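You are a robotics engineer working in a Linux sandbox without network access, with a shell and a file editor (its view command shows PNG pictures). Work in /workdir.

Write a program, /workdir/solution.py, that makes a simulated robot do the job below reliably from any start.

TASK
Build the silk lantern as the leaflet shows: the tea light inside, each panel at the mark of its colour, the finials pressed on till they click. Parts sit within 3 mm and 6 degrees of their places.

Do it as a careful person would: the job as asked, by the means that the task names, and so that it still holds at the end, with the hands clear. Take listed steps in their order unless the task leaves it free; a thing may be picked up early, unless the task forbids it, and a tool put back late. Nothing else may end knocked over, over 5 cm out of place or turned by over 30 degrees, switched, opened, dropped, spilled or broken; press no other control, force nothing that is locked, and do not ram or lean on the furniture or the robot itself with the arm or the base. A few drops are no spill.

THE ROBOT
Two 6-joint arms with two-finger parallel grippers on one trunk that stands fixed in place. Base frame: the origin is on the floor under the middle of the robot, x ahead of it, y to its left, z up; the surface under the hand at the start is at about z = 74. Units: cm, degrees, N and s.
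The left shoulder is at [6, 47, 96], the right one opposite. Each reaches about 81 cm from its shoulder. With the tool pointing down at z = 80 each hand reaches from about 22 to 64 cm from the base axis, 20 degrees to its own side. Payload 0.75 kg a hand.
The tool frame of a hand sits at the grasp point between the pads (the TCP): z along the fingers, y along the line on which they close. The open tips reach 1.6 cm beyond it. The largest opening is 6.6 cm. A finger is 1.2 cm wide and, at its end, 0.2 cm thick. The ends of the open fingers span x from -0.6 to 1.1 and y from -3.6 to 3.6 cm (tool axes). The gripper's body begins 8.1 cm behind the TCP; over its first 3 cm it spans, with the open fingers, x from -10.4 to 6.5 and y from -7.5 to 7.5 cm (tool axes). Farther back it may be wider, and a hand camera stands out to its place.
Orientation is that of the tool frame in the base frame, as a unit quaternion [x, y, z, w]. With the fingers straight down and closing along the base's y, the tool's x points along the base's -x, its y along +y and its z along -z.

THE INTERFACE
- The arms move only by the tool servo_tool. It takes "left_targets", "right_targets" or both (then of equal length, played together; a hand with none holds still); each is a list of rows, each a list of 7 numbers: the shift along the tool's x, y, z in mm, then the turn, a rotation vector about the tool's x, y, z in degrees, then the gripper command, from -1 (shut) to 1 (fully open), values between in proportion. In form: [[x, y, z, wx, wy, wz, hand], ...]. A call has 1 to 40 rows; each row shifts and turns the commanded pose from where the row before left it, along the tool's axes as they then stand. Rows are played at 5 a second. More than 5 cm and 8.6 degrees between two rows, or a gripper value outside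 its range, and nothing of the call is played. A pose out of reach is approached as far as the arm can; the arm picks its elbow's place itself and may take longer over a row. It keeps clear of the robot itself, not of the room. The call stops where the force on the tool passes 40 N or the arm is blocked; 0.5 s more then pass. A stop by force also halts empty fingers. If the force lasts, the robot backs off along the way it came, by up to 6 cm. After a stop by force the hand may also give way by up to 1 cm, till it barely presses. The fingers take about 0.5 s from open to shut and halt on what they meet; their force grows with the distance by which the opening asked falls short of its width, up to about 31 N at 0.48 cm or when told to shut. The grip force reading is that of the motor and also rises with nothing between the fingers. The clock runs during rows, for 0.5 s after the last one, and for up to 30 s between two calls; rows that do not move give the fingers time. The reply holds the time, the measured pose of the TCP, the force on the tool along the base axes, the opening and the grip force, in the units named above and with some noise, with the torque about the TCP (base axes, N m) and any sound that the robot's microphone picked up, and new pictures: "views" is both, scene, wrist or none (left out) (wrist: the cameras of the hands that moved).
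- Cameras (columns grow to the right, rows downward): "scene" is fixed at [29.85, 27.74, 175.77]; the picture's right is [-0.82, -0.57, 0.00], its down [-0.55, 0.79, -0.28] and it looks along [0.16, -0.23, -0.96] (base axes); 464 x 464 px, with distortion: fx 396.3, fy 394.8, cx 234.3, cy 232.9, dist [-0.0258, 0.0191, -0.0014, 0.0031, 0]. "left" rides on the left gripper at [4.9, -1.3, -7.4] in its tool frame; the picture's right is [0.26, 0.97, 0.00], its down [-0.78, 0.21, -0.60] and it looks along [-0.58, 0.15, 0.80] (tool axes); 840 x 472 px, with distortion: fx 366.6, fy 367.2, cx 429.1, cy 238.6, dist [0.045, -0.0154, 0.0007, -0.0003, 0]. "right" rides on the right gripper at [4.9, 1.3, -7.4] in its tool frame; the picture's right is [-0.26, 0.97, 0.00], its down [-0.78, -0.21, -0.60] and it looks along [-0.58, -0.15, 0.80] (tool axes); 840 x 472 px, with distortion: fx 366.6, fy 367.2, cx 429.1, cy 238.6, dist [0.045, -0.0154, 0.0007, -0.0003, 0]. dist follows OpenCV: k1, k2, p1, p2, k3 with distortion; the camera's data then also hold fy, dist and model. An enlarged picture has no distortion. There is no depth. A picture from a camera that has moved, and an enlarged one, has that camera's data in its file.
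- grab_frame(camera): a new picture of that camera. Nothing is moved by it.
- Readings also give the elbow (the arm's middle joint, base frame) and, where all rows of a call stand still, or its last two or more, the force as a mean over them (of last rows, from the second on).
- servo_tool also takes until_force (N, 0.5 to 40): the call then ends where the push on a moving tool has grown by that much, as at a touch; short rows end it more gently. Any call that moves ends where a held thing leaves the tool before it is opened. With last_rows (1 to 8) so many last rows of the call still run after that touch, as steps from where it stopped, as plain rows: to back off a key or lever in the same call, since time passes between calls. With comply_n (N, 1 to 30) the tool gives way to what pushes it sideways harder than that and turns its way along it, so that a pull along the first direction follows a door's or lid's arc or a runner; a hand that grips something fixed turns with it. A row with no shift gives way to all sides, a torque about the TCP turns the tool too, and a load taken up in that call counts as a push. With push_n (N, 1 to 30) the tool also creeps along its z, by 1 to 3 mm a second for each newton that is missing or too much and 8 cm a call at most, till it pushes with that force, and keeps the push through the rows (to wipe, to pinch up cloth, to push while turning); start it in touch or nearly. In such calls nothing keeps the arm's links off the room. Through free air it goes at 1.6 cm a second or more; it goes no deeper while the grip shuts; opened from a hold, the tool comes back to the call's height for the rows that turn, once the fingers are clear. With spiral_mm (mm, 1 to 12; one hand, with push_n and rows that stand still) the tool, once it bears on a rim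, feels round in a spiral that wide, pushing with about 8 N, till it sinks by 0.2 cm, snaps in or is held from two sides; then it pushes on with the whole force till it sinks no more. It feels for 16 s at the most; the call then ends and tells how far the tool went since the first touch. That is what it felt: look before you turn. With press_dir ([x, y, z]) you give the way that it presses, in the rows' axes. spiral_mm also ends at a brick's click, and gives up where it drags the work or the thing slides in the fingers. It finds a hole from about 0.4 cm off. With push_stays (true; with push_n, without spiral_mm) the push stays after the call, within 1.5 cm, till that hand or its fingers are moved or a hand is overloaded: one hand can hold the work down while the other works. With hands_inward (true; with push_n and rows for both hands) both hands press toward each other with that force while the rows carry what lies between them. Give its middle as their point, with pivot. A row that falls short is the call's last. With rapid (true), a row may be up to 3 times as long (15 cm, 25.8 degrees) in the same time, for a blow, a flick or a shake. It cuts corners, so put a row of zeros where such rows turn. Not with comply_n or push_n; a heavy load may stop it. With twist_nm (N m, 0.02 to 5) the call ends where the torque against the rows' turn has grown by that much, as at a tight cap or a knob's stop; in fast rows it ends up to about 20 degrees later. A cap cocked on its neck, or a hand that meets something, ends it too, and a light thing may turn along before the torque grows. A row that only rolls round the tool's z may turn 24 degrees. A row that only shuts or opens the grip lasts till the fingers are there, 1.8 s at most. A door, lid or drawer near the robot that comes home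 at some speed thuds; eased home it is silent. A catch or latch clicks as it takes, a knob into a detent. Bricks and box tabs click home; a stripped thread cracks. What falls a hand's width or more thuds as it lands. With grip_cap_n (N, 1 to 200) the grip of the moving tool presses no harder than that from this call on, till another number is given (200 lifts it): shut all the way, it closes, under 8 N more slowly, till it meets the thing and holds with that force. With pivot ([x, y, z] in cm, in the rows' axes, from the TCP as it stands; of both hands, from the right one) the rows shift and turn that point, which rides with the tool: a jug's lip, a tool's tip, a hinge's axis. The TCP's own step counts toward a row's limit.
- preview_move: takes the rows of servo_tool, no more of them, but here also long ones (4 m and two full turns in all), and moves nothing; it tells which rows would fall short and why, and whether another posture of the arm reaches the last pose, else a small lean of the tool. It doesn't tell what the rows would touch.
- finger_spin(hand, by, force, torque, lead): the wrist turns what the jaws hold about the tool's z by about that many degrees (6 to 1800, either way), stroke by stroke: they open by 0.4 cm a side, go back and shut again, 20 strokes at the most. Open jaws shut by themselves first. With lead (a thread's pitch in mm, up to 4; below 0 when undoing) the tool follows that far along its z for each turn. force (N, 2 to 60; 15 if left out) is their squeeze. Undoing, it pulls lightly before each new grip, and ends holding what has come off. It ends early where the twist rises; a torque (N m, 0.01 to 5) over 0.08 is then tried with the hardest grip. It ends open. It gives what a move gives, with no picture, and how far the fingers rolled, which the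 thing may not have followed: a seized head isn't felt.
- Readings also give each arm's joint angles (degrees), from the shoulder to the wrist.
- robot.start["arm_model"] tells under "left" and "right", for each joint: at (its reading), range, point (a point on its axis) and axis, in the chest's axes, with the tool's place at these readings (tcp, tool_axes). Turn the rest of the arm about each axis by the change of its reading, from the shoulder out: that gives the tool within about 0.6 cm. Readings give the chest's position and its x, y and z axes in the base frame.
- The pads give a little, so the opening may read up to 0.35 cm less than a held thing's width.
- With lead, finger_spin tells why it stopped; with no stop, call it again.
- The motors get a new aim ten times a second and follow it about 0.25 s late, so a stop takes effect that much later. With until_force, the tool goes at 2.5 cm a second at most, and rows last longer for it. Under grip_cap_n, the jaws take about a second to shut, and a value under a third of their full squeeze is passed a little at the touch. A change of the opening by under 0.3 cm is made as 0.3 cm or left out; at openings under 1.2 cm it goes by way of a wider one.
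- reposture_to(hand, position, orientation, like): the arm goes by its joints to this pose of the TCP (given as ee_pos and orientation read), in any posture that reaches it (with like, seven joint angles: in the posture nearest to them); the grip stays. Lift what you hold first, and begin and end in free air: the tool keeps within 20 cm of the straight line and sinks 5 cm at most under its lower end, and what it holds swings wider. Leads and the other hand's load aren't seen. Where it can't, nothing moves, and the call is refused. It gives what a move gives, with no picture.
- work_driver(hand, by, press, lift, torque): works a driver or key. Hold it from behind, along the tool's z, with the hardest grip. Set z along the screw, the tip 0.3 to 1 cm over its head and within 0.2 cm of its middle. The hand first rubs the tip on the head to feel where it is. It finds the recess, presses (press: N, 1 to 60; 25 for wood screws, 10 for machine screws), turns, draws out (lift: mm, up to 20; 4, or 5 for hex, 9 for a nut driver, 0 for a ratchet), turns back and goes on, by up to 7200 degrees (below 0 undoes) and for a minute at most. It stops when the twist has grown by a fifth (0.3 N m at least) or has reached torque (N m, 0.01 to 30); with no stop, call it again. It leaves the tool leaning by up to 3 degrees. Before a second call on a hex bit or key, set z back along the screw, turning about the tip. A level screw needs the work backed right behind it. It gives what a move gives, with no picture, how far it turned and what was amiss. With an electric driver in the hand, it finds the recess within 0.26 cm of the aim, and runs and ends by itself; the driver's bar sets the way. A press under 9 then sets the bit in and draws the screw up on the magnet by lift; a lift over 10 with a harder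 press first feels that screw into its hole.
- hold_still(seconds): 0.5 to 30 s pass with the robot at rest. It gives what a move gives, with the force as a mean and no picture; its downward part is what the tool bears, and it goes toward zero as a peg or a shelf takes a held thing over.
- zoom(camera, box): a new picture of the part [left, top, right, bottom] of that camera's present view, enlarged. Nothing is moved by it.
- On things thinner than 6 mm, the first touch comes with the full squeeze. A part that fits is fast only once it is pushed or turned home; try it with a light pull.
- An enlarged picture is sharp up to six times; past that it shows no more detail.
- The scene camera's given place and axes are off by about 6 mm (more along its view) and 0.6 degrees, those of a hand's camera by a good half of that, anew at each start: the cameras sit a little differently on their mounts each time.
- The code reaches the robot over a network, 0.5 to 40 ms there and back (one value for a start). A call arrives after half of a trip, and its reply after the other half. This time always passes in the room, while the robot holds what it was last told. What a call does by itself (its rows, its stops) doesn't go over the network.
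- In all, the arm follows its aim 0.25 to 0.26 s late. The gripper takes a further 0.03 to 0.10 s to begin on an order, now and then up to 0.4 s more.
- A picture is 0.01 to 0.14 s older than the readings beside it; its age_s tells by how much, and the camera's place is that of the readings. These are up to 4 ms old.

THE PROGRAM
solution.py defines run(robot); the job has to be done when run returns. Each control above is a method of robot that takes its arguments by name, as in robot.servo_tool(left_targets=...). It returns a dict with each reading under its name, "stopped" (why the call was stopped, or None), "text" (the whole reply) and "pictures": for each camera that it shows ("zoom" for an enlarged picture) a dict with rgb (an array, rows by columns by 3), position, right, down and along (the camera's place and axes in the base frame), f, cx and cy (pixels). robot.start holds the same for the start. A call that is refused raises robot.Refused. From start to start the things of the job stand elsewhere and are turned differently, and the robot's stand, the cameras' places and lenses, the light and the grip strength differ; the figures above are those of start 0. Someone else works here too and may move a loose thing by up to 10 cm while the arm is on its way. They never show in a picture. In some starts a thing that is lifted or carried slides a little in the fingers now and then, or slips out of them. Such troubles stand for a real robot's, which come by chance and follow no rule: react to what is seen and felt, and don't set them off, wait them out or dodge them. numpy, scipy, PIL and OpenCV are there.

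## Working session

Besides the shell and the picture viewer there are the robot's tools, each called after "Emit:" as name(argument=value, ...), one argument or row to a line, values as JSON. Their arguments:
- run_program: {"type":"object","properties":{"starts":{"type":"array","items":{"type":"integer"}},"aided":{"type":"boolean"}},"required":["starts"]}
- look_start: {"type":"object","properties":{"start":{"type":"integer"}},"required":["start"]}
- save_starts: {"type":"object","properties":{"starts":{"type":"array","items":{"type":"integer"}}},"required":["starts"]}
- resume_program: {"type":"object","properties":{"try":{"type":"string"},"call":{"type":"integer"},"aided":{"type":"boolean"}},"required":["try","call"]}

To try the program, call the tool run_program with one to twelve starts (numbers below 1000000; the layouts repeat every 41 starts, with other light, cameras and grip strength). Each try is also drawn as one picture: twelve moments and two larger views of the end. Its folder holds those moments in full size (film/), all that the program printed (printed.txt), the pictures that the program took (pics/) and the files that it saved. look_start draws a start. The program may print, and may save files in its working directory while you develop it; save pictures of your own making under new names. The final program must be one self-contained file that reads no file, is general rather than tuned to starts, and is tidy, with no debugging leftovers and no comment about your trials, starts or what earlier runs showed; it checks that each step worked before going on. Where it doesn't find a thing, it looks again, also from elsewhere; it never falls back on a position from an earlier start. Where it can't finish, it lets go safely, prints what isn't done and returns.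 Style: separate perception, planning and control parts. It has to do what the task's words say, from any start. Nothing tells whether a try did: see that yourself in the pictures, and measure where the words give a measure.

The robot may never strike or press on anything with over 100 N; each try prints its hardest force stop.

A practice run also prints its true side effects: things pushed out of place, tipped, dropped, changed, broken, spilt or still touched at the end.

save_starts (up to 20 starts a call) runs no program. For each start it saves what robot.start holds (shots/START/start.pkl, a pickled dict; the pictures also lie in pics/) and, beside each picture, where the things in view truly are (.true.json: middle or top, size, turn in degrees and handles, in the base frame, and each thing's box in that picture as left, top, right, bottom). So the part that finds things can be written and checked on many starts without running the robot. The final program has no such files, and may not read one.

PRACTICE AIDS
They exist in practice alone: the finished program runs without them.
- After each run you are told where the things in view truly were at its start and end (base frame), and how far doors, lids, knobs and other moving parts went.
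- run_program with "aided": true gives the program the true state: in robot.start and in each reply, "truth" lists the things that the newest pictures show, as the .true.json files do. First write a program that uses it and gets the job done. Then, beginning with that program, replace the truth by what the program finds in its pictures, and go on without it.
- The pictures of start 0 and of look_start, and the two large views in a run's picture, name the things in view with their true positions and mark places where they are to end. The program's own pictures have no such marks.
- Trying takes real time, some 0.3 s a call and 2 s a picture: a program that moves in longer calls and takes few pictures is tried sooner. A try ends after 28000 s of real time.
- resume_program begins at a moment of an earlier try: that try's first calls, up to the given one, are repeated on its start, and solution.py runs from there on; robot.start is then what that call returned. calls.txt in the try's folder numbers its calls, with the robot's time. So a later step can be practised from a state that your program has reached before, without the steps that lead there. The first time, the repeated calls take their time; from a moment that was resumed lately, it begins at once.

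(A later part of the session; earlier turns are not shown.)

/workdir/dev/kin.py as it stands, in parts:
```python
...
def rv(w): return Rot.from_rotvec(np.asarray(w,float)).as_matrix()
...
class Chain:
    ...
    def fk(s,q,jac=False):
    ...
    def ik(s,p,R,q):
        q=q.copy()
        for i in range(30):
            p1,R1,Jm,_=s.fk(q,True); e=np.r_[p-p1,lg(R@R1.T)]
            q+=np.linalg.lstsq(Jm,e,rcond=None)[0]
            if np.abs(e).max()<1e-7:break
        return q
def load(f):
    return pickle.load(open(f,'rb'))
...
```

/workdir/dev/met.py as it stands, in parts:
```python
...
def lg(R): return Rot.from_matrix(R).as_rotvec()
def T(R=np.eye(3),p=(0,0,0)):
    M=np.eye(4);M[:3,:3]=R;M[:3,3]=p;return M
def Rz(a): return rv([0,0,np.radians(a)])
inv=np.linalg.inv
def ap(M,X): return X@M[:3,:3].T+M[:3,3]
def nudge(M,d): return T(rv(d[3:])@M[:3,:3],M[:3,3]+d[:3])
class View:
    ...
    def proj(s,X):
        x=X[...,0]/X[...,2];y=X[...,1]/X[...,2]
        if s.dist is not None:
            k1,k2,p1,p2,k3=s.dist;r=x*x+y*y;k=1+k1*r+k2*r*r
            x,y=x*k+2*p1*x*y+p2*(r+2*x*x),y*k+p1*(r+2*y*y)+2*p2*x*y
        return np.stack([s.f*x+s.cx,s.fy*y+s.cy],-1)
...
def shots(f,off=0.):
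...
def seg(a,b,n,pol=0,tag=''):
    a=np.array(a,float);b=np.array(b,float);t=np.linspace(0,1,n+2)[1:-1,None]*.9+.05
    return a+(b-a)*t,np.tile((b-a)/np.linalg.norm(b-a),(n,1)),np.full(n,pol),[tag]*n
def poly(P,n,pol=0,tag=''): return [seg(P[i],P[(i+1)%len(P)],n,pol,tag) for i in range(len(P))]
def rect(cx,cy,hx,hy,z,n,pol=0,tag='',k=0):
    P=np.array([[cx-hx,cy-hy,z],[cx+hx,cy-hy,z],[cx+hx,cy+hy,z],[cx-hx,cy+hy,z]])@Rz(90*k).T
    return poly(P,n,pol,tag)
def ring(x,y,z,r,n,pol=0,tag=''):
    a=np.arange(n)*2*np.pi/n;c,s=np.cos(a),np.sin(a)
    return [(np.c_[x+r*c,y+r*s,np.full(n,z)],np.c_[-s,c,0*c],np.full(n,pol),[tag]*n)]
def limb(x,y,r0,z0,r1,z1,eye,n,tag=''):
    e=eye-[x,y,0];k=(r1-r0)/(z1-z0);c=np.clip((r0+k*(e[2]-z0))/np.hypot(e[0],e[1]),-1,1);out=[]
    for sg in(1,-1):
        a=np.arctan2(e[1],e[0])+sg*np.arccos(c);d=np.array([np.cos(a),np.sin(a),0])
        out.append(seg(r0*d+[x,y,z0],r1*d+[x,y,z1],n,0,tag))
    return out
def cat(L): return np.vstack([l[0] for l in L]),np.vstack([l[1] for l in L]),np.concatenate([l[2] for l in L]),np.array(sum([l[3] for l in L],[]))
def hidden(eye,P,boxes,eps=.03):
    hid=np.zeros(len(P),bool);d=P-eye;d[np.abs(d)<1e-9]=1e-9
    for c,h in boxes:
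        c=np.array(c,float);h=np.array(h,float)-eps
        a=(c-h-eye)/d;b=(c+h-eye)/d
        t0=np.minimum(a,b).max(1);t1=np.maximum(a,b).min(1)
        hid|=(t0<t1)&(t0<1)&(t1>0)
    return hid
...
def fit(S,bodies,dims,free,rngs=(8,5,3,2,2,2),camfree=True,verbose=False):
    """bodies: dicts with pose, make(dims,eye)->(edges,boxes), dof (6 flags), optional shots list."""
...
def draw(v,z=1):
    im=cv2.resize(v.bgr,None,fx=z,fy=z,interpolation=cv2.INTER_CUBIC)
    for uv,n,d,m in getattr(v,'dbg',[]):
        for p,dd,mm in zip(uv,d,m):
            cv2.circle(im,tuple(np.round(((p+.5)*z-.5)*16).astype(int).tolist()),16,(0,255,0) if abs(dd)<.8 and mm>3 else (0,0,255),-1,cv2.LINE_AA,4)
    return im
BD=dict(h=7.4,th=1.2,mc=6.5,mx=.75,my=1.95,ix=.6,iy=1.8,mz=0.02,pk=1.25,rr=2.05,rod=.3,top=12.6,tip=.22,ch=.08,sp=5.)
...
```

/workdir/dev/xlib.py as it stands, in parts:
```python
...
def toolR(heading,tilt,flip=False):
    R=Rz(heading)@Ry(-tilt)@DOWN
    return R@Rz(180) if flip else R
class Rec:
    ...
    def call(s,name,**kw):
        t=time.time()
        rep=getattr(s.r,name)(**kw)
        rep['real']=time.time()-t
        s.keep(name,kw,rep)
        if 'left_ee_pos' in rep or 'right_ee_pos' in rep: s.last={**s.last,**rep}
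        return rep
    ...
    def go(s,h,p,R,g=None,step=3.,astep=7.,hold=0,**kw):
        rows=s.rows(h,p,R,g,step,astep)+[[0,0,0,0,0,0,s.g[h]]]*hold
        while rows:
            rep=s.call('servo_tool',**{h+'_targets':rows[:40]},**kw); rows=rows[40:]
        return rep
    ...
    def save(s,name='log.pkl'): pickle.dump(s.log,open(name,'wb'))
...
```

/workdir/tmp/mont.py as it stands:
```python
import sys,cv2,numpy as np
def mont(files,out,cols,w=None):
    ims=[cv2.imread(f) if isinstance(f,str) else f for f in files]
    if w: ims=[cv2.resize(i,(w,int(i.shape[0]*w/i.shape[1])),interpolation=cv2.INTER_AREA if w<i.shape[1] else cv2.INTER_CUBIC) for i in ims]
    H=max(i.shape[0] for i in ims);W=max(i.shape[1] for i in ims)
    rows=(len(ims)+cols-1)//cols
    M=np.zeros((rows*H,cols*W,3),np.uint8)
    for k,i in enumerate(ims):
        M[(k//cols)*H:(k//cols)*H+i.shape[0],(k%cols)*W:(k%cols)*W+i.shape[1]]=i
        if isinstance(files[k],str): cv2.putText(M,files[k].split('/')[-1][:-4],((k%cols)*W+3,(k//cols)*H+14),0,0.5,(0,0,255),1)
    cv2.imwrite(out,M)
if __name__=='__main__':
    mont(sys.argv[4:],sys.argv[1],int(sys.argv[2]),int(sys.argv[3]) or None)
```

View /workdir/tmp/a.png

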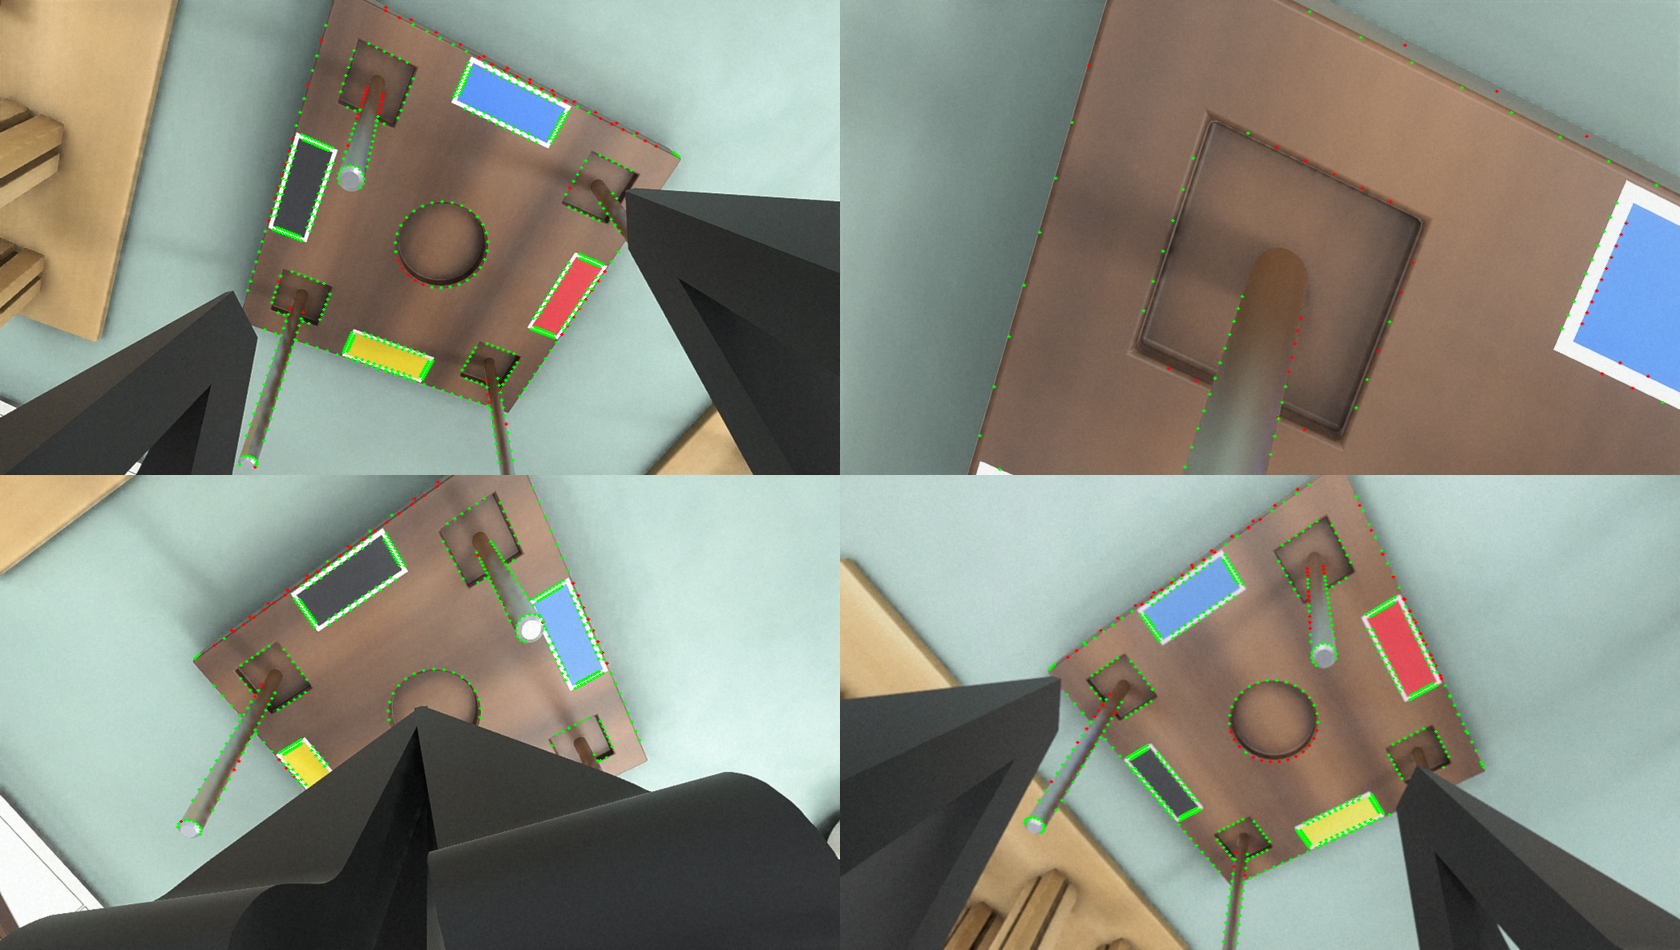

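```bash
cd /workdir; grep -ho '"name": "[a-z ]*", "centre": [^]]*], "size": [^]]*]' shots/*/pics/*.true.json | sed 's/"centre": [^]]*],//' | sort | uniq -c; cat >> dev/met.py <<'E'
BD.update(th=1.6,mc=6.45,mx=.85,my=2.15,ix=.7,iy=2.0,pk=1.18,tip=.21,ch=.09,mz=.03,
  a=1.1,g=.21,gd=.7,rb=.36,ph=9.5, fo=6.6,fi=3.5,ft=.8,fh=.38, pw=4.25,pH=9.,pt=.15,pb=.7,
  r0=.9,z1=1.4,r2=.76,z2=1.8,r3=.4,z3=2.1,fb=.33, lr=1.9,lh=1.8,fr=.45,bt=.8,kx=6.5,ky=15.)
def make_base(D,eye):
    z=D['th'];E=rect(0,0,D['h'],D['h'],z,24,0,'plate');bx=[((0,0,z/2),(D['h'],D['h'],z/2))]
    E+=rect(0,0,D['h'],D['h'],0,12,0,'foot')
    for k in range(4):
        E+=rect(D['mc'],0,D['mx'],D['my'],z+D['mz'],10,-1,'markout',k)+rect(D['mc'],0,D['ix'],D['iy'],z+D['mz'],10,1,'markin',k)
        E+=rect(D['sp'],D['sp'],D['pk'],D['pk'],z,6,0,'pocket',k)
        x,y,_=Rz(90*k)@[D['sp'],D['sp'],0]
        E+=ring(x,y,D['top'],D['tip'],12,0,'tip')+ring(x,y,D['top']-D['ch'],D['rod'],16,0,'neck')+limb(x,y,D['rod'],z,D['rod'],D['top']-.1,eye,16,'rod')
        E+=[seg(Rz(90*k)@[D['h'],D['h'],0],Rz(90*k)@[D['h'],D['h'],z],3,0,'corner')]
        bx.append(((x,y,D['top']/2-.1),(.26,.26,D['top']/2-.1)))
    E+=ring(0,0,z,D['rr'],30,0,'recess')
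    return [(p,t,-pol,g) for p,t,pol,g in E],bx
def make_post(D,eye):
    a,g,d,H=D['a'],D['g'],D['gd'],D['ph'];E=ring(0,0,H,D['rb'],20,1,'bore');bx=[((0,0,H/2),(d,d,H/2))]
    for k in range(4):
        R=Rz(90*k);P=np.array([[a,-a,0],[a,-g,0],[d,-g,0],[d,g,0],[a,g,0],[a,a,0]])@R.T;up=np.array([0,0,H])
        for i in range(5):
            E.append(seg(P[i]+up,P[i+1]+up,4 if i in(0,4) else 2,0,['ptop','pgs','pgb','pgs','ptop'][i]))
            if i in(0,4):E.append(seg(P[i],P[i+1],4,0,'pfoot'))
        for i in(0,1,4):E.append(seg(P[i],P[i]+up,14,0,'pcorner' if i==0 else 'plip'))
        bx.append((R@[(a+g)/2,(a+g)/2,H/2],((a-g)/2,(a-g)/2,H/2)))
    return E,bx
def make_frame(D,eye):
    o,i,t=D['fo'],D['fi'],D['ft'];E=rect(0,0,o,o,t,20,0,'fout')+rect(0,0,o,o,0,10,0,'foutb')+rect(0,0,i,i,t,14,0,'fin')+rect(0,0,i,i,0,7,0,'finb');bx=[]
    for k in range(4):
        x,y,_=Rz(90*k)@[D['sp'],D['sp'],0];E+=ring(x,y,t,D['fh'],16,0,'fhole')
        bx.append((Rz(90*k)@[(o+i)/2,0,t/2],np.abs(Rz(90*k)@[(o-i)/2,o,t/2])))
    return E,bx
def make_panel(D,eye):
    w,H,t,b=D['pw'],D['pH'],D['pt'],D['pb'];E=[]
    for s in(1,-1):
        E+=poly([[-w,s*t,0],[w,s*t,0],[w,s*t,H],[-w,s*t,H]],14,0,'kout')
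        E+=poly([[b-w,s*t,b],[w-b,s*t,b],[w-b,s*t,H-b],[b-w,s*t,H-b]],12,0,'kin')
        for z in(0,H):E.append(seg([s*w,-t,z],[s*w,t,z],2,0,'kend'))
    return E,[((0,0,H/2),(w,.04,H/2)),((0,0,b/2),(w,t,b/2)),((0,0,H-b/2),(w,t,b/2)),((w-b/2,0,H/2),(b/2,t,H/2)),((b/2-w,0,H/2),(b/2,t,H/2))]
def lathe_rings(pr,eye,n,tag):
    E=[]
    for i in range(len(pr)-1):
        (r0,z0),(r1,z1)=pr[i],pr[i+1]
        if z1>z0:
            e=np.hypot(eye[0],eye[1])
            L=limb(0,0,r0,z0,r1,z1,eye,5,tag+'limb%d'%i)
            if abs((r0+(r1-r0)/(z1-z0)*(eye[2]-z0))/e)>=1:L=[(p*0+1e3,t,o,g) for p,t,o,g in L]
            E+=L
    for i in range(1,len(pr)-1):
        p,t,o,g=ring(0,0,pr[i][1],pr[i][0],n,0,tag+'ring%d'%i)[0];u=p[:,:2]/pr[i][0];F=[]
        for (r0,z0),(r1,z1) in(pr[i-1:i+1],pr[i:i+2]):
            F.append((np.c_[u*(z1-z0),np.full(n,r0-r1)]*(eye-p)).sum(1)>0)
        vis=(F[0]!=F[1])|(F[0]&F[1]&(i in(1,len(pr)-2)))
        p[~vis]=1e3;E.append((p,t,o,g))
    return E
def make_finial(D,eye): return lathe_rings([(0,0),(D['r0'],0),(D['r0'],D['z1']),(D['r2'],D['z2']),(D['r3'],D['z3']),(0,D['z3'])],eye,40,'g'),[]
def make_light(D,eye): return lathe_rings([(0,0),(D['lr'],0),(D['lr'],D['lh']),(0,D['lh'])],eye,48,'l'),[]
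def make_board(D,eye): return rect(0,0,11.5,14,D['bt'],30,0,'board'),[((0,0,D['bt']/2),(11.5,14,D['bt']/2))]
def make_rack(D,eye): return rect(0,0,D['kx'],D['ky'],D['bt'],30,0,'rack'),[((0,0,D['bt']/2),(D['kx'],D['ky'],D['bt']/2))]
def overlay(s,v,bodies,D):
    im=v.bgr.copy()
    for b in bodies:
        M=inv(s['pose'])@b['pose'];eye=inv(M)[:3,3];E,bx=b['make'](D,eye);P=cat(E)[0];P=P[(np.abs(P).max(1)<100)&~hidden(eye,P,bx)];X=ap(M,P);X=X[X[:,2]>1]
        for p in v.proj(X):
            if np.abs(p).max()<2000:cv2.circle(im,(int(p[0]*16),int(p[1]*16)),14,(255,0,255),-1,cv2.LINE_AA,4)
    return im
E
cat > tmp/an4.py <<'E'
import sys; sys.path.insert(0,'dev'); sys.path.insert(0,'tmp')
from met import *
from mont import mont
S=shots('runs/006_start0/log.pkl',-.5)
D=dict(BD)
def guess(s):
    R=s['read'][:3,:3]
    if s['cam']=='right':
        z=R@np.array([.577,-.597,.802]*np.array([0,1,1]));z/=np.linalg.norm(z)
        return nudge(s['read'],np.r_[0.1,-.1,-.3,np.radians([-.2,.9,0])+np.radians(4.4)*z])
    return nudge(s['read'],np.r_[0,.9,.5,np.radians([-2.2,1.7,-.3])])
for s in S[1:]: s['pose']=guess(s)
flat=[1,1,0,0,0,1]
posts=[dict(pose=T(Rz(-92),[x,y,74.8]),make=make_post,dof=flat) for x,y in[(50.7,-18),(57.2,-18.2),(50.5,-24),(57,-24.2)]]
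frame=dict(pose=T(Rz(-92),[39.1,-25.1,76]),make=make_frame,dof=flat)
board=dict(pose=T(Rz(-92),[45.9,-25.3,74]),make=make_board,dof=[0]*6)
base=dict(pose=T(Rz(-178),[47.6,-.8,74]),make=make_base,dof=[0]*6)
pan=[dict(pose=T(Rz(-89),[x,y,74.8]),make=make_panel,dof=[1]*6,dark=True) for x,y in[(40.3,25.3),(45.8,25.4),(51.3,25.5),(56.8,25.6)]]
rack=dict(pose=T(Rz(-89),[45.9,25.4,74]),make=make_rack,dof=[0]*6)
A=posts+[frame,board,base,rack]+pan
mont([overlay(S[i],S[i]['views'][0],A,D) for i in(3,6,7,10,12,14)],'tmp/a.png',2)
E
python3 tmp/an4.py
```

```text
    120 "name": "battery tea light",  "size": [3.8, 3.8, 3.8]
    123 "name": "black silk panel",  "size": [8.5, 0.3, 9.0]
    123 "name": "blue silk panel",  "size": [8.5, 0.3, 9.0]
    471 "name": "gold finial",  "size": [1.8, 1.8, 2.1]
    492 "name": "grooved post",  "size": [2.2, 2.2, 9.5]
    123 "name": "lantern base",  "size": [14.8, 14.8, 12.6]
    123 "name": "lantern top frame",  "size": [13.2, 13.2, 0.8]
     81 "name": "panel board",  "size": [15.0, 28.0, 2.6]
     51 "name": "post board",  "size": [23.0, 28.0, 2.4]
    123 "name": "red silk panel",  "size": [8.5, 0.3, 9.0]
    123 "name": "yellow silk panel",  "size": [8.5, 0.3, 9.0]
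```

View /workdir/tmp/a.png

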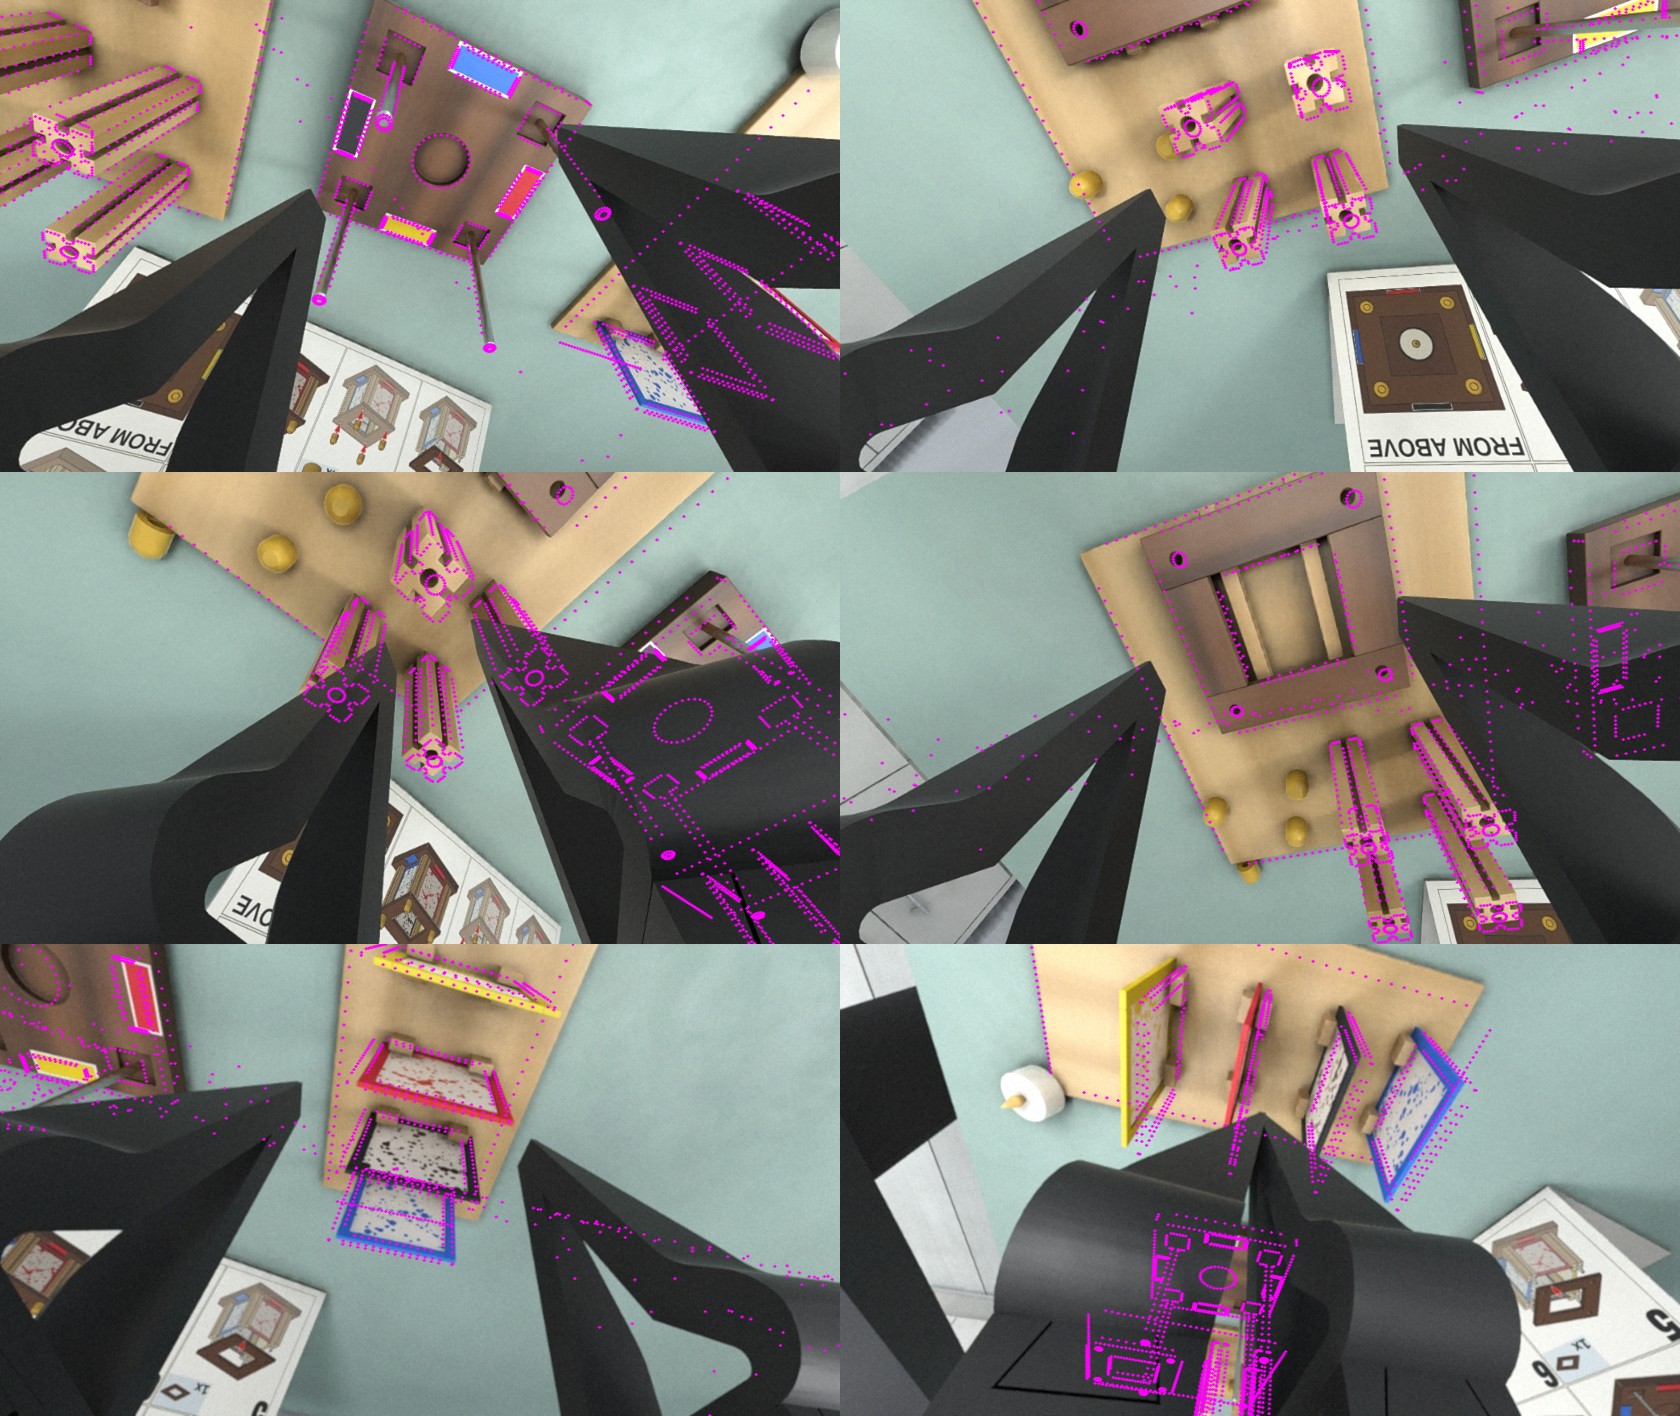

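```bash
cd /workdir; sed -i 's/kx=6.5,ky=15./kx=7.5,ky=14./' dev/met.py; sed -i '$d' tmp/an4.py; cat >> tmp/an4.py <<'E'
import pickle
R=[S[i] for i in(1,3,4,5,6,7,8,9,10,11)];Lf=[S[i] for i in(2,12,13,14,15,16,17)]
allv={id(s):s['views'] for s in S}
def only(n):
    for s in S: s['views']=allv[id(s)][:n]
only(1)
for b in A: b['dof0']=b['dof'];b['dof']=[0]*6
fit(R,posts+[frame,board,base],D,[],rngs=(10,8,6,4,3))
fit(Lf,[rack,base,board],D,[],rngs=(20,16,12,8,6,4,3))
for b in A: b['dof']=b['dof0']
rack['dof']=board['dof']=flat
fit(R+Lf,A,D,['th','fi'],rngs=(5,4,3,3))
only(9)
fit(R+Lf,A,D,['th','fi','g','gd','rb','fh','pb'],rngs=(4,4,3,3))
fit(R+Lf,A,D,['th','fi','fo','g','gd','rb','fh','pb','a','ph','pt','pw','pH','mc','mx','my','ix','iy','top','rod','tip','ch','rr','pk','mz','h','ft'],rngs=(3,3,2,2,2),verbose=True)
for s in R+Lf:
    print(s['cam'],[int(x) for x in s['good']],'dp',s['pose'][:3,3]-s['read'][:3,3],'dr',np.degrees(lg(s['pose'][:3,:3]@s['read'][:3,:3].T)),'sd',np.sqrt(np.diag(s['cov']))*([1]*3+[57.3]*3))
for b in A: print(b['make'].__name__,b['pose'][:3,3],Rot.from_matrix(b['pose'][:3,:3]).as_euler('xyz',degrees=True))
pickle.dump(([s['pose'] for s in S],[b['pose'] for b in A],D),open('tmp/fit6.pkl','wb'))
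mont([draw(S[6]['views'][2]),draw(S[7]['views'][2]),draw(S[10]['views'][1]),draw(S[14]['views'][1])],'tmp/a.png',2)
E
time python3 tmp/an4.py
```

```text
  th=1.8546+-0.0042
  fi=3.6321+-0.0020
  fo=6.5944+-0.0023
  g=0.2115+-0.0006
  gd=0.6937+-0.0013
  rb=0.6936+-0.0014
  fh=0.3796+-0.0017
  pb=0.8113+-0.0023
  a=1.0850+-0.0005
  ph=9.5413+-0.0040
  pt=0.1015+-0.0012
  pw=4.2579+-0.0024
  pH=9.1571+-0.0159
  mc=6.4515+-0.0012
  mx=0.8652+-0.0011
  my=2.1654+-0.0010
  ix=0.6888+-0.0012
  iy=1.9895+-0.0012
  top=12.7140+-0.0058
  rod=0.2999+-0.0005
  tip=0.1978+-0.0010
  ch=0.1050+-0.0041
  rr=2.0548+-0.0019
  pk=1.1834+-0.0011
  mz=0.0538+-0.0029
  h=7.3769+-0.0015
  ft=0.8610+-0.0054
  board: n=785 good=0.95 mean=0.07 sd=0.25
  bore: n=606 good=0.55 mean=-0.00 sd=0.34
  corner: n=77 good=0.96 mean=0.05 sd=0.31
  fhole: n=468 good=0.97 mean=0.05 sd=0.37
  fin: n=384 good=0.93 mean=0.03 sd=0.33
  finb: n=138 good=0.60 mean=-0.30 sd=0.42
  foot: n=209 good=0.55 mean=0.11 sd=0.39
  fout: n=552 good=0.92 mean=0.04 sd=0.40
  foutb: n=92 good=0.40 mean=-0.23 sd=0.46
  kend: n=177 good=0.27 mean=0.04 sd=0.55
  kin: n=2115 good=0.42 mean=-0.02 sd=0.44
  kout: n=2957 good=0.35 mean=-0.01 sd=0.44
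  markin: n=1944 good=0.95 mean=0.19 sd=0.35
  markout: n=1978 good=0.98 mean=-0.15 sd=0.31
  neck: n=434 good=0.80 mean=0.00 sd=0.34
  pcorner: n=1581 good=0.82 mean=-0.06 sd=0.37
  pgb: n=241 good=0.93 mean=-0.01 sd=0.25
  pgs: n=490 good=0.96 mean=-0.03 sd=0.28
  plate: n=1120 good=0.82 mean=0.02 sd=0.44
  plip: n=2211 good=0.91 mean=0.01 sd=0.31
  pocket: n=1199 good=0.95 mean=0.02 sd=0.29
  ptop: n=989 good=0.91 mean=-0.12 sd=0.34
  rack: n=588 good=0.85 mean=0.02 sd=0.27
  recess: n=400 good=0.71 mean=0.10 sd=0.41
  rod: n=967 good=0.86 mean=-0.01 sd=0.36
  tip: n=332 good=0.68 mean=0.15 sd=0.39
right [1142, 1345] dp [ 0.405 -0.075 -0.057] dr [-0.525  0.772 -4.597] sd [0.021 0.021 0.015 0.028 0.04  0.02 ]
right [1898, 2674] dp [ 0.233 -0.033 -0.074] dr [-0.257  0.967 -4.399] sd [0.003 0.002 0.005 0.007 0.009 0.007]
right [858, 1464] dp [ 0.106 -0.054 -0.092] dr [-0.173  1.039 -4.446] sd [0.004 0.005 0.006 0.014 0.012 0.012]
right [1141, 1444] dp [ 0.35  -0.127 -0.119] dr [ 0.18   0.903 -4.604] sd [0.009 0.007 0.009 0.015 0.025 0.011]
right [1366, 1800] dp [ 0.487 -0.032  0.055] dr [-0.543  1.016 -4.193] sd [0.006 0.006 0.006 0.013 0.014 0.013]
right [1173, 1628] dp [ 0.254  0.031 -0.003] dr [ 0.237  0.993 -4.536] sd [0.007 0.007 0.006 0.015 0.017 0.015]
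right [186, 253] dp [ 0.731  0.227 -0.325] dr [-0.57   1.594 -4.648] sd [0.031 0.034 0.034 0.106 0.1   0.04 ]
right [100, 112] dp [ 0.731 -0.238 -0.007] dr [ 0.248  1.254 -4.732] sd [0.062 0.021 0.018 0.059 0.13  0.059]
right [1008, 1166] dp [ 0.445 -0.09   0.018] dr [-0.717  0.848 -4.564] sd [0.013 0.013 0.007 0.024 0.03  0.018]
right [1264, 1487] dp [ 0.109 -0.105  0.007] dr [ 0.098  1.11  -4.764] sd [0.011 0.009 0.008 0.015 0.024 0.013]
left [691, 1135] dp [-0.651  0.414  1.076] dr [-1.944  2.242 -0.484] sd [0.04  0.027 0.028 0.028 0.059 0.02 ]
left [997, 1480] dp [-0.724  0.471  0.925] dr [-2.572  0.984  0.772] sd [0.018 0.017 0.01  0.025 0.038 0.021]
left [769, 1422] dp [-0.433  0.782  0.672] dr [-2.59   0.795  0.888] sd [0.018 0.014 0.011 0.023 0.037 0.019]
left [239, 1316] dp [-0.787  1.944 -1.891] dr [-6.231  1.134  1.739] sd [0.023 0.021 0.019 0.047 0.048 0.025]
left [688, 1140] dp [-0.455  0.417  0.825] dr [-1.827  1.605  1.464] sd [0.015 0.014 0.016 0.016 0.036 0.018]
left [1859, 2118] dp [-0.057  0.893  0.808] dr [-2.187  1.881 -0.306] sd [0.006 0.005 0.007 0.012 0.014 0.008]
left [906, 1050] dp [0.224 0.862 0.613] dr [-2.287  1.646 -0.259] sd [0.007 0.007 0.008 0.018 0.017 0.013]
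make_post [ 50.819 -18.002  74.8  ] [  0.     -0.    -91.517]
make_post [ 57.326 -18.175  74.8  ] [  0.      0.    -91.494]
make_post [ 50.652 -24.01   74.8  ] [  0.     -0.    -91.562]
make_post [ 57.165 -24.192  74.8  ] [  0.    0.  -91.7]
make_frame [ 39.29  -25.194  76.   ] [  0.     -0.    -91.591]
make_board [ 46.097 -25.39   74.   ] [ -0.     -0.    -91.594]
make_base [47.6 -0.8 74. ] [   0.    0. -178.]
make_rack [45.716 25.447 74.   ] [ -0.     -0.    -88.349]
make_panel [40.253 25.253 74.819] [  0.801  -0.193 -89.302]
make_panel [45.667 25.429 75.132] [  0.956   0.232 -88.308]
make_panel [51.283 25.584 74.782] [  2.011  -0.024 -88.545]
make_panel [56.77  25.739 74.704] [  1.56    0.001 -88.824]
real	2m31.123s
user	2m35.626s
sys	0m1.375s
```

View /workdir/tmp/a.png

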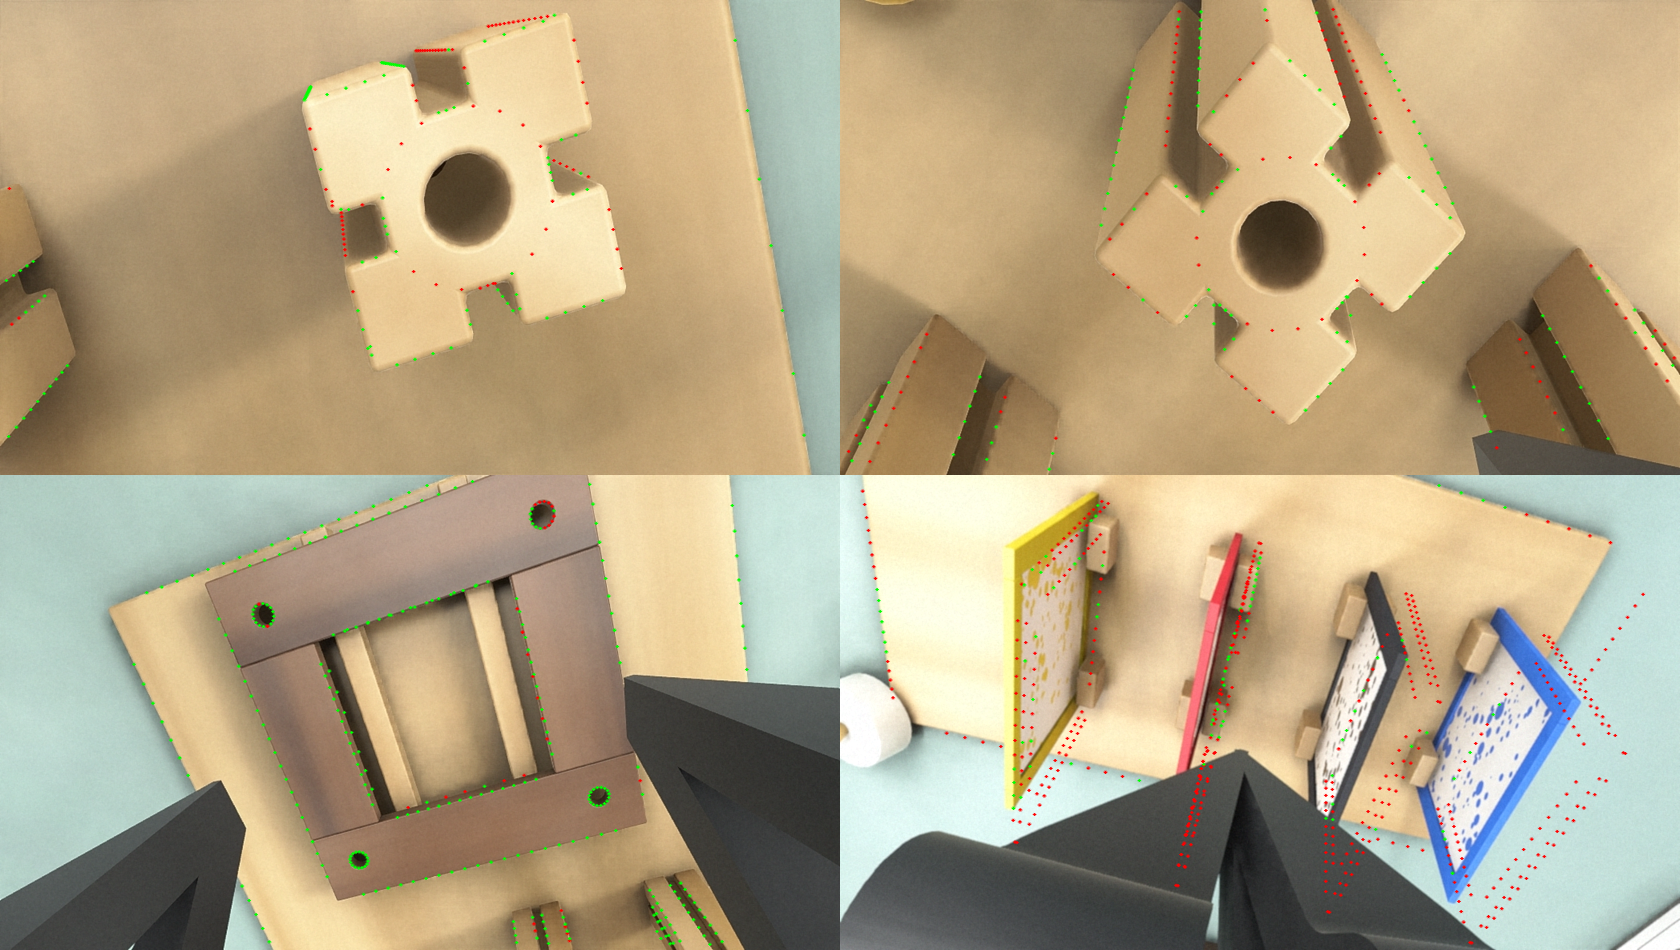

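```bash
cd /workdir; cat > tmp/exp3.py <<'E'
def run(robot):
    r=Rec(robot); h='left'
    r.go('right',[30,-30,100],toolR(0,0))
    R=toolR(-55,0); P=np.array([34,7,98.]); rad=Rz(-55)@[1,0,0]; tan=Rz(-55)@[0,1,0]
    r.go(h,P,R)
    for i in range(20): r.go(h,P,R)
    for i in range(6): r.call('hold_still',seconds=2)
    for sg in (1,-1):
        for i in range(40):
            P=P+tan*.03*sg; r.go(h,P,R)
    for sg in (1,-1):
        for i in range(40):
            P=P+rad*.03*sg; r.go(h,P,R)
    for sg in (-1,1):
        for i in range(25):
            P=P+np.array([0,0,.3*sg]); r.go(h,P,R)
    for k in range(3):
      for sg in (-1,1):
        for i in range(3):
            P=P+np.array([0,0,2.5*sg]); r.go(h,P,R,step=.5,**([{},dict(until_force=30),dict(comply_n=20)][k]))
    r.save()
E
cat dev/xlib.py tmp/exp3.py > solution.py
```

```text
(no output)
```

Emit:
run_program(
  starts=[1],
  aided=true,
)

```text
start 1: the program ran to its end; ended at 211 s after 256 calls; force stops 0; side effects: none; picture: runs/007_start1/film.png
truly, at the start (base frame, cm): lantern base middle [46.9, 1.7, 80.3], turned -154.0 degrees; grooved post middle [48.5, -19.7, 79.5], turned -80.0 degrees; grooved post middle [54.8, -18.5, 79.5], turned -80.0 degrees; grooved post middle [49.5, -25.6, 79.5], turned -80.0 degrees; grooved post middle [55.9, -24.4, 79.5], turned -80.0 degrees; battery tea light middle [29.7, 29.4, 76.4], turned 164.0 degrees; red silk panel middle [44.9, 22.5, 79.3], turned -90.0 degrees; blue silk panel middle [55.9, 22.5, 79.3], turned -90.0 degrees; black silk panel middle [50.4, 22.5, 79.3], turned -90.0 degrees; yellow silk panel middle [39.4, 22.5, 79.3], turned -90.0 degrees; lantern top frame middle [38.7, -29.1, 76.4], turned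 -80.0 degrees; gold finial middle [51.0, -31.1, 75.8], turned 100.0 degrees; gold finial middle [54.8, -30.3, 75.8], turned -107.0 degrees; gold finial middle [51.9, -36.0, 75.8], turned 100.0 degrees; gold finial middle [60.2, -38.0, 74.9], turned 9.0 degrees; panel board middle [45.0, 22.5, 75.3], turned -90.0 degrees
truly, at the end (base frame, cm): lantern base middle [46.9, 1.7, 80.3], turned -154.0 degrees; grooved post middle [48.5, -19.7, 79.5], turned -80.0 degrees; grooved post middle [54.8, -18.5, 79.5], turned -80.0 degrees; grooved post middle [49.5, -25.6, 79.5], turned -80.0 degrees; grooved post middle [55.9, -24.4, 79.5], turned -80.0 degrees; battery tea light middle [29.7, 29.4, 76.4], turned 164.0 degrees; red silk panel middle [44.9, 22.5, 79.3], turned -90.0 degrees; blue silk panel middle [55.9, 22.5, 79.3], turned -90.0 degrees; black silk panel middle [50.4, 22.5, 79.3], turned -90.0 degrees; yellow silk panel middle [39.4, 22.5, 79.3], turned -90.0 degrees; lantern top frame middle [38.7, -29.1, 76.4], turned -80.0 degrees; gold finial middle [51.0, -31.1, 75.8], turned 100.0 degrees; gold finial middle [54.8, -30.3, 75.8], turned -107.0 degrees; gold finial middle [51.9, -36.0, 75.8], turned 100.0 degrees; gold finial middle [60.2, -38.0, 74.9], turned 9.0 degrees; panel board middle [45.0, 22.5, 75.3], turned -90.0 degrees
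```

```bash
cd /workdir; cat > dev/plot.py <<'E'
import numpy as np, cv2
def plot(series,out,W=1500,H=190):
    ims=[]
    for title,Y in series:
        Y=np.array(Y,float).reshape(len(Y),-1);im=np.full((H,W,3),255,np.uint8);lo,hi=np.nanmin(Y),np.nanmax(Y);hi+=1e-9
        y=lambda v:int(H-8-(v-lo)/(hi-lo)*(H-16))
        for k in range(0,len(Y),10):cv2.line(im,(int(k*W/len(Y)),0),(int(k*W/len(Y)),H),(235,235,235))
        cv2.line(im,(0,y(0)),(W,y(0)),(150,150,150))
        for j in range(Y.shape[1]):
            c=[(0,0,220),(0,160,0),(220,0,0),(0,150,200),(200,0,200),(0,0,0)][j%6]
            cv2.polylines(im,[np.array([[int(i*W/len(Y)),y(v)] for i,v in enumerate(Y[:,j]) if v==v])],False,c,1,cv2.LINE_AA)
        cv2.putText(im,f'{title} [{lo:.2f},{hi:.2f}]',(5,14),0,.5,(0,0,0));cv2.line(im,(0,H-1),(W,H-1),(0,0,0));ims.append(im)
    cv2.imwrite(out,np.vstack(ims))
E
cat > tmp/an5.py <<'E'
import sys,glob; sys.path.insert(0,'dev')
from kin import *
from plot import plot
np.set_printoptions(precision=2,suppress=True,linewidth=200)
L=load(sorted(glob.glob('runs/*start1/log.pkl'))[-1]); st=L[0][2]; h='left'; C=Chain(st,h)
p=np.array(st[h+'_ee_pos']);R=Rot.from_quat(st[h+'_orientation']).as_matrix()
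E=[];X=[];Q=[];F=[];O=[];Rr=rv([0,0,np.radians(-55)]);QC=[]
for name,kw,rep in L[2:]:
    for r in kw.get(h+'_targets',[]):
        p=p+R@np.array(r[:3])/10; R=R@rv(np.radians(r[3:6]))
    q=np.radians(rep[h+'_joint angles'])[J]
    pm=np.array(rep[h+'_ee_pos']);Rm=Rot.from_quat(rep[h+'_orientation']).as_matrix()
    p1,R1,Jm,P=C.fk(q,True); qc=C.ik(p,R,q)
    W=np.diag([1/.005]*3+[1/.001]*3)
    A=np.vstack([W@Jm,np.eye(6)/np.radians(.03)]); b=np.r_[W@np.r_[pm-p1,lg(Rm@R1.T)],np.zeros(6)]
    qm=q+np.linalg.lstsq(A,b,rcond=None)[0]
    E.append(np.degrees(qm-qc));X.append(Rr.T@(pm-p)*10);Q.append(np.degrees(qm));QC.append(np.degrees(qc));F.append(Rr.T@rep[h+'_wrist_force']);O.append(np.degrees(Rr.T@lg(Rm@R.T)))
E,X,Q,QC=map(np.array,(E,X,Q,QC))
plot([('pos err rad,tan,z mm',X),('rot err',O),('e1,e7',E[:,[0,5]]),('e2,e4,e6',E[:,[1,2,4]]),('q1,qc1',np.c_[Q[:,0],QC[:,0]]),('q2,qc2',np.c_[Q[:,1],QC[:,1]]),('F',F)],'tmp/a.png')
print(L[-1][2]['text'][:300]); print(L[-7][2]['text'][:300])
E
python3 tmp/an5.py
```

```text
t: 211.4
left_ee_pos: [33.98, 7.09, 96.32]
left_orientation: [0.461, 0.887, 0.009, -0.016]
left_wrist_force: [-0.9, 1.4, -4.6]
left_torque: [-0.17, -0.11, -0.03]
left_finger_gap: 6.59
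left_grasp_force: 0.1
left_joint angles: [55.0, 28.7, 0.0, 67.3, -0.1, 86.1, 0.1]
left_elbow: [17.29, 30.91, 119.42]
t: 202.3
left_ee_pos: [34.01, 7.08, 96.28]
left_orientation: [0.461, 0.887, 0.009, -0.016]
left_wrist_force: [-0.2, 1.1, -4.4]
left_torque: [-0.17, -0.09, 0.01]
left_finger_gap: 6.59
left_grasp_force: 0.1
left_joint angles: [55.0, 28.7, 0.0, 67.4, -0.1, 86.0, 0.1]
left_elbow: [17.3, 30.89, 119.41]
r
```

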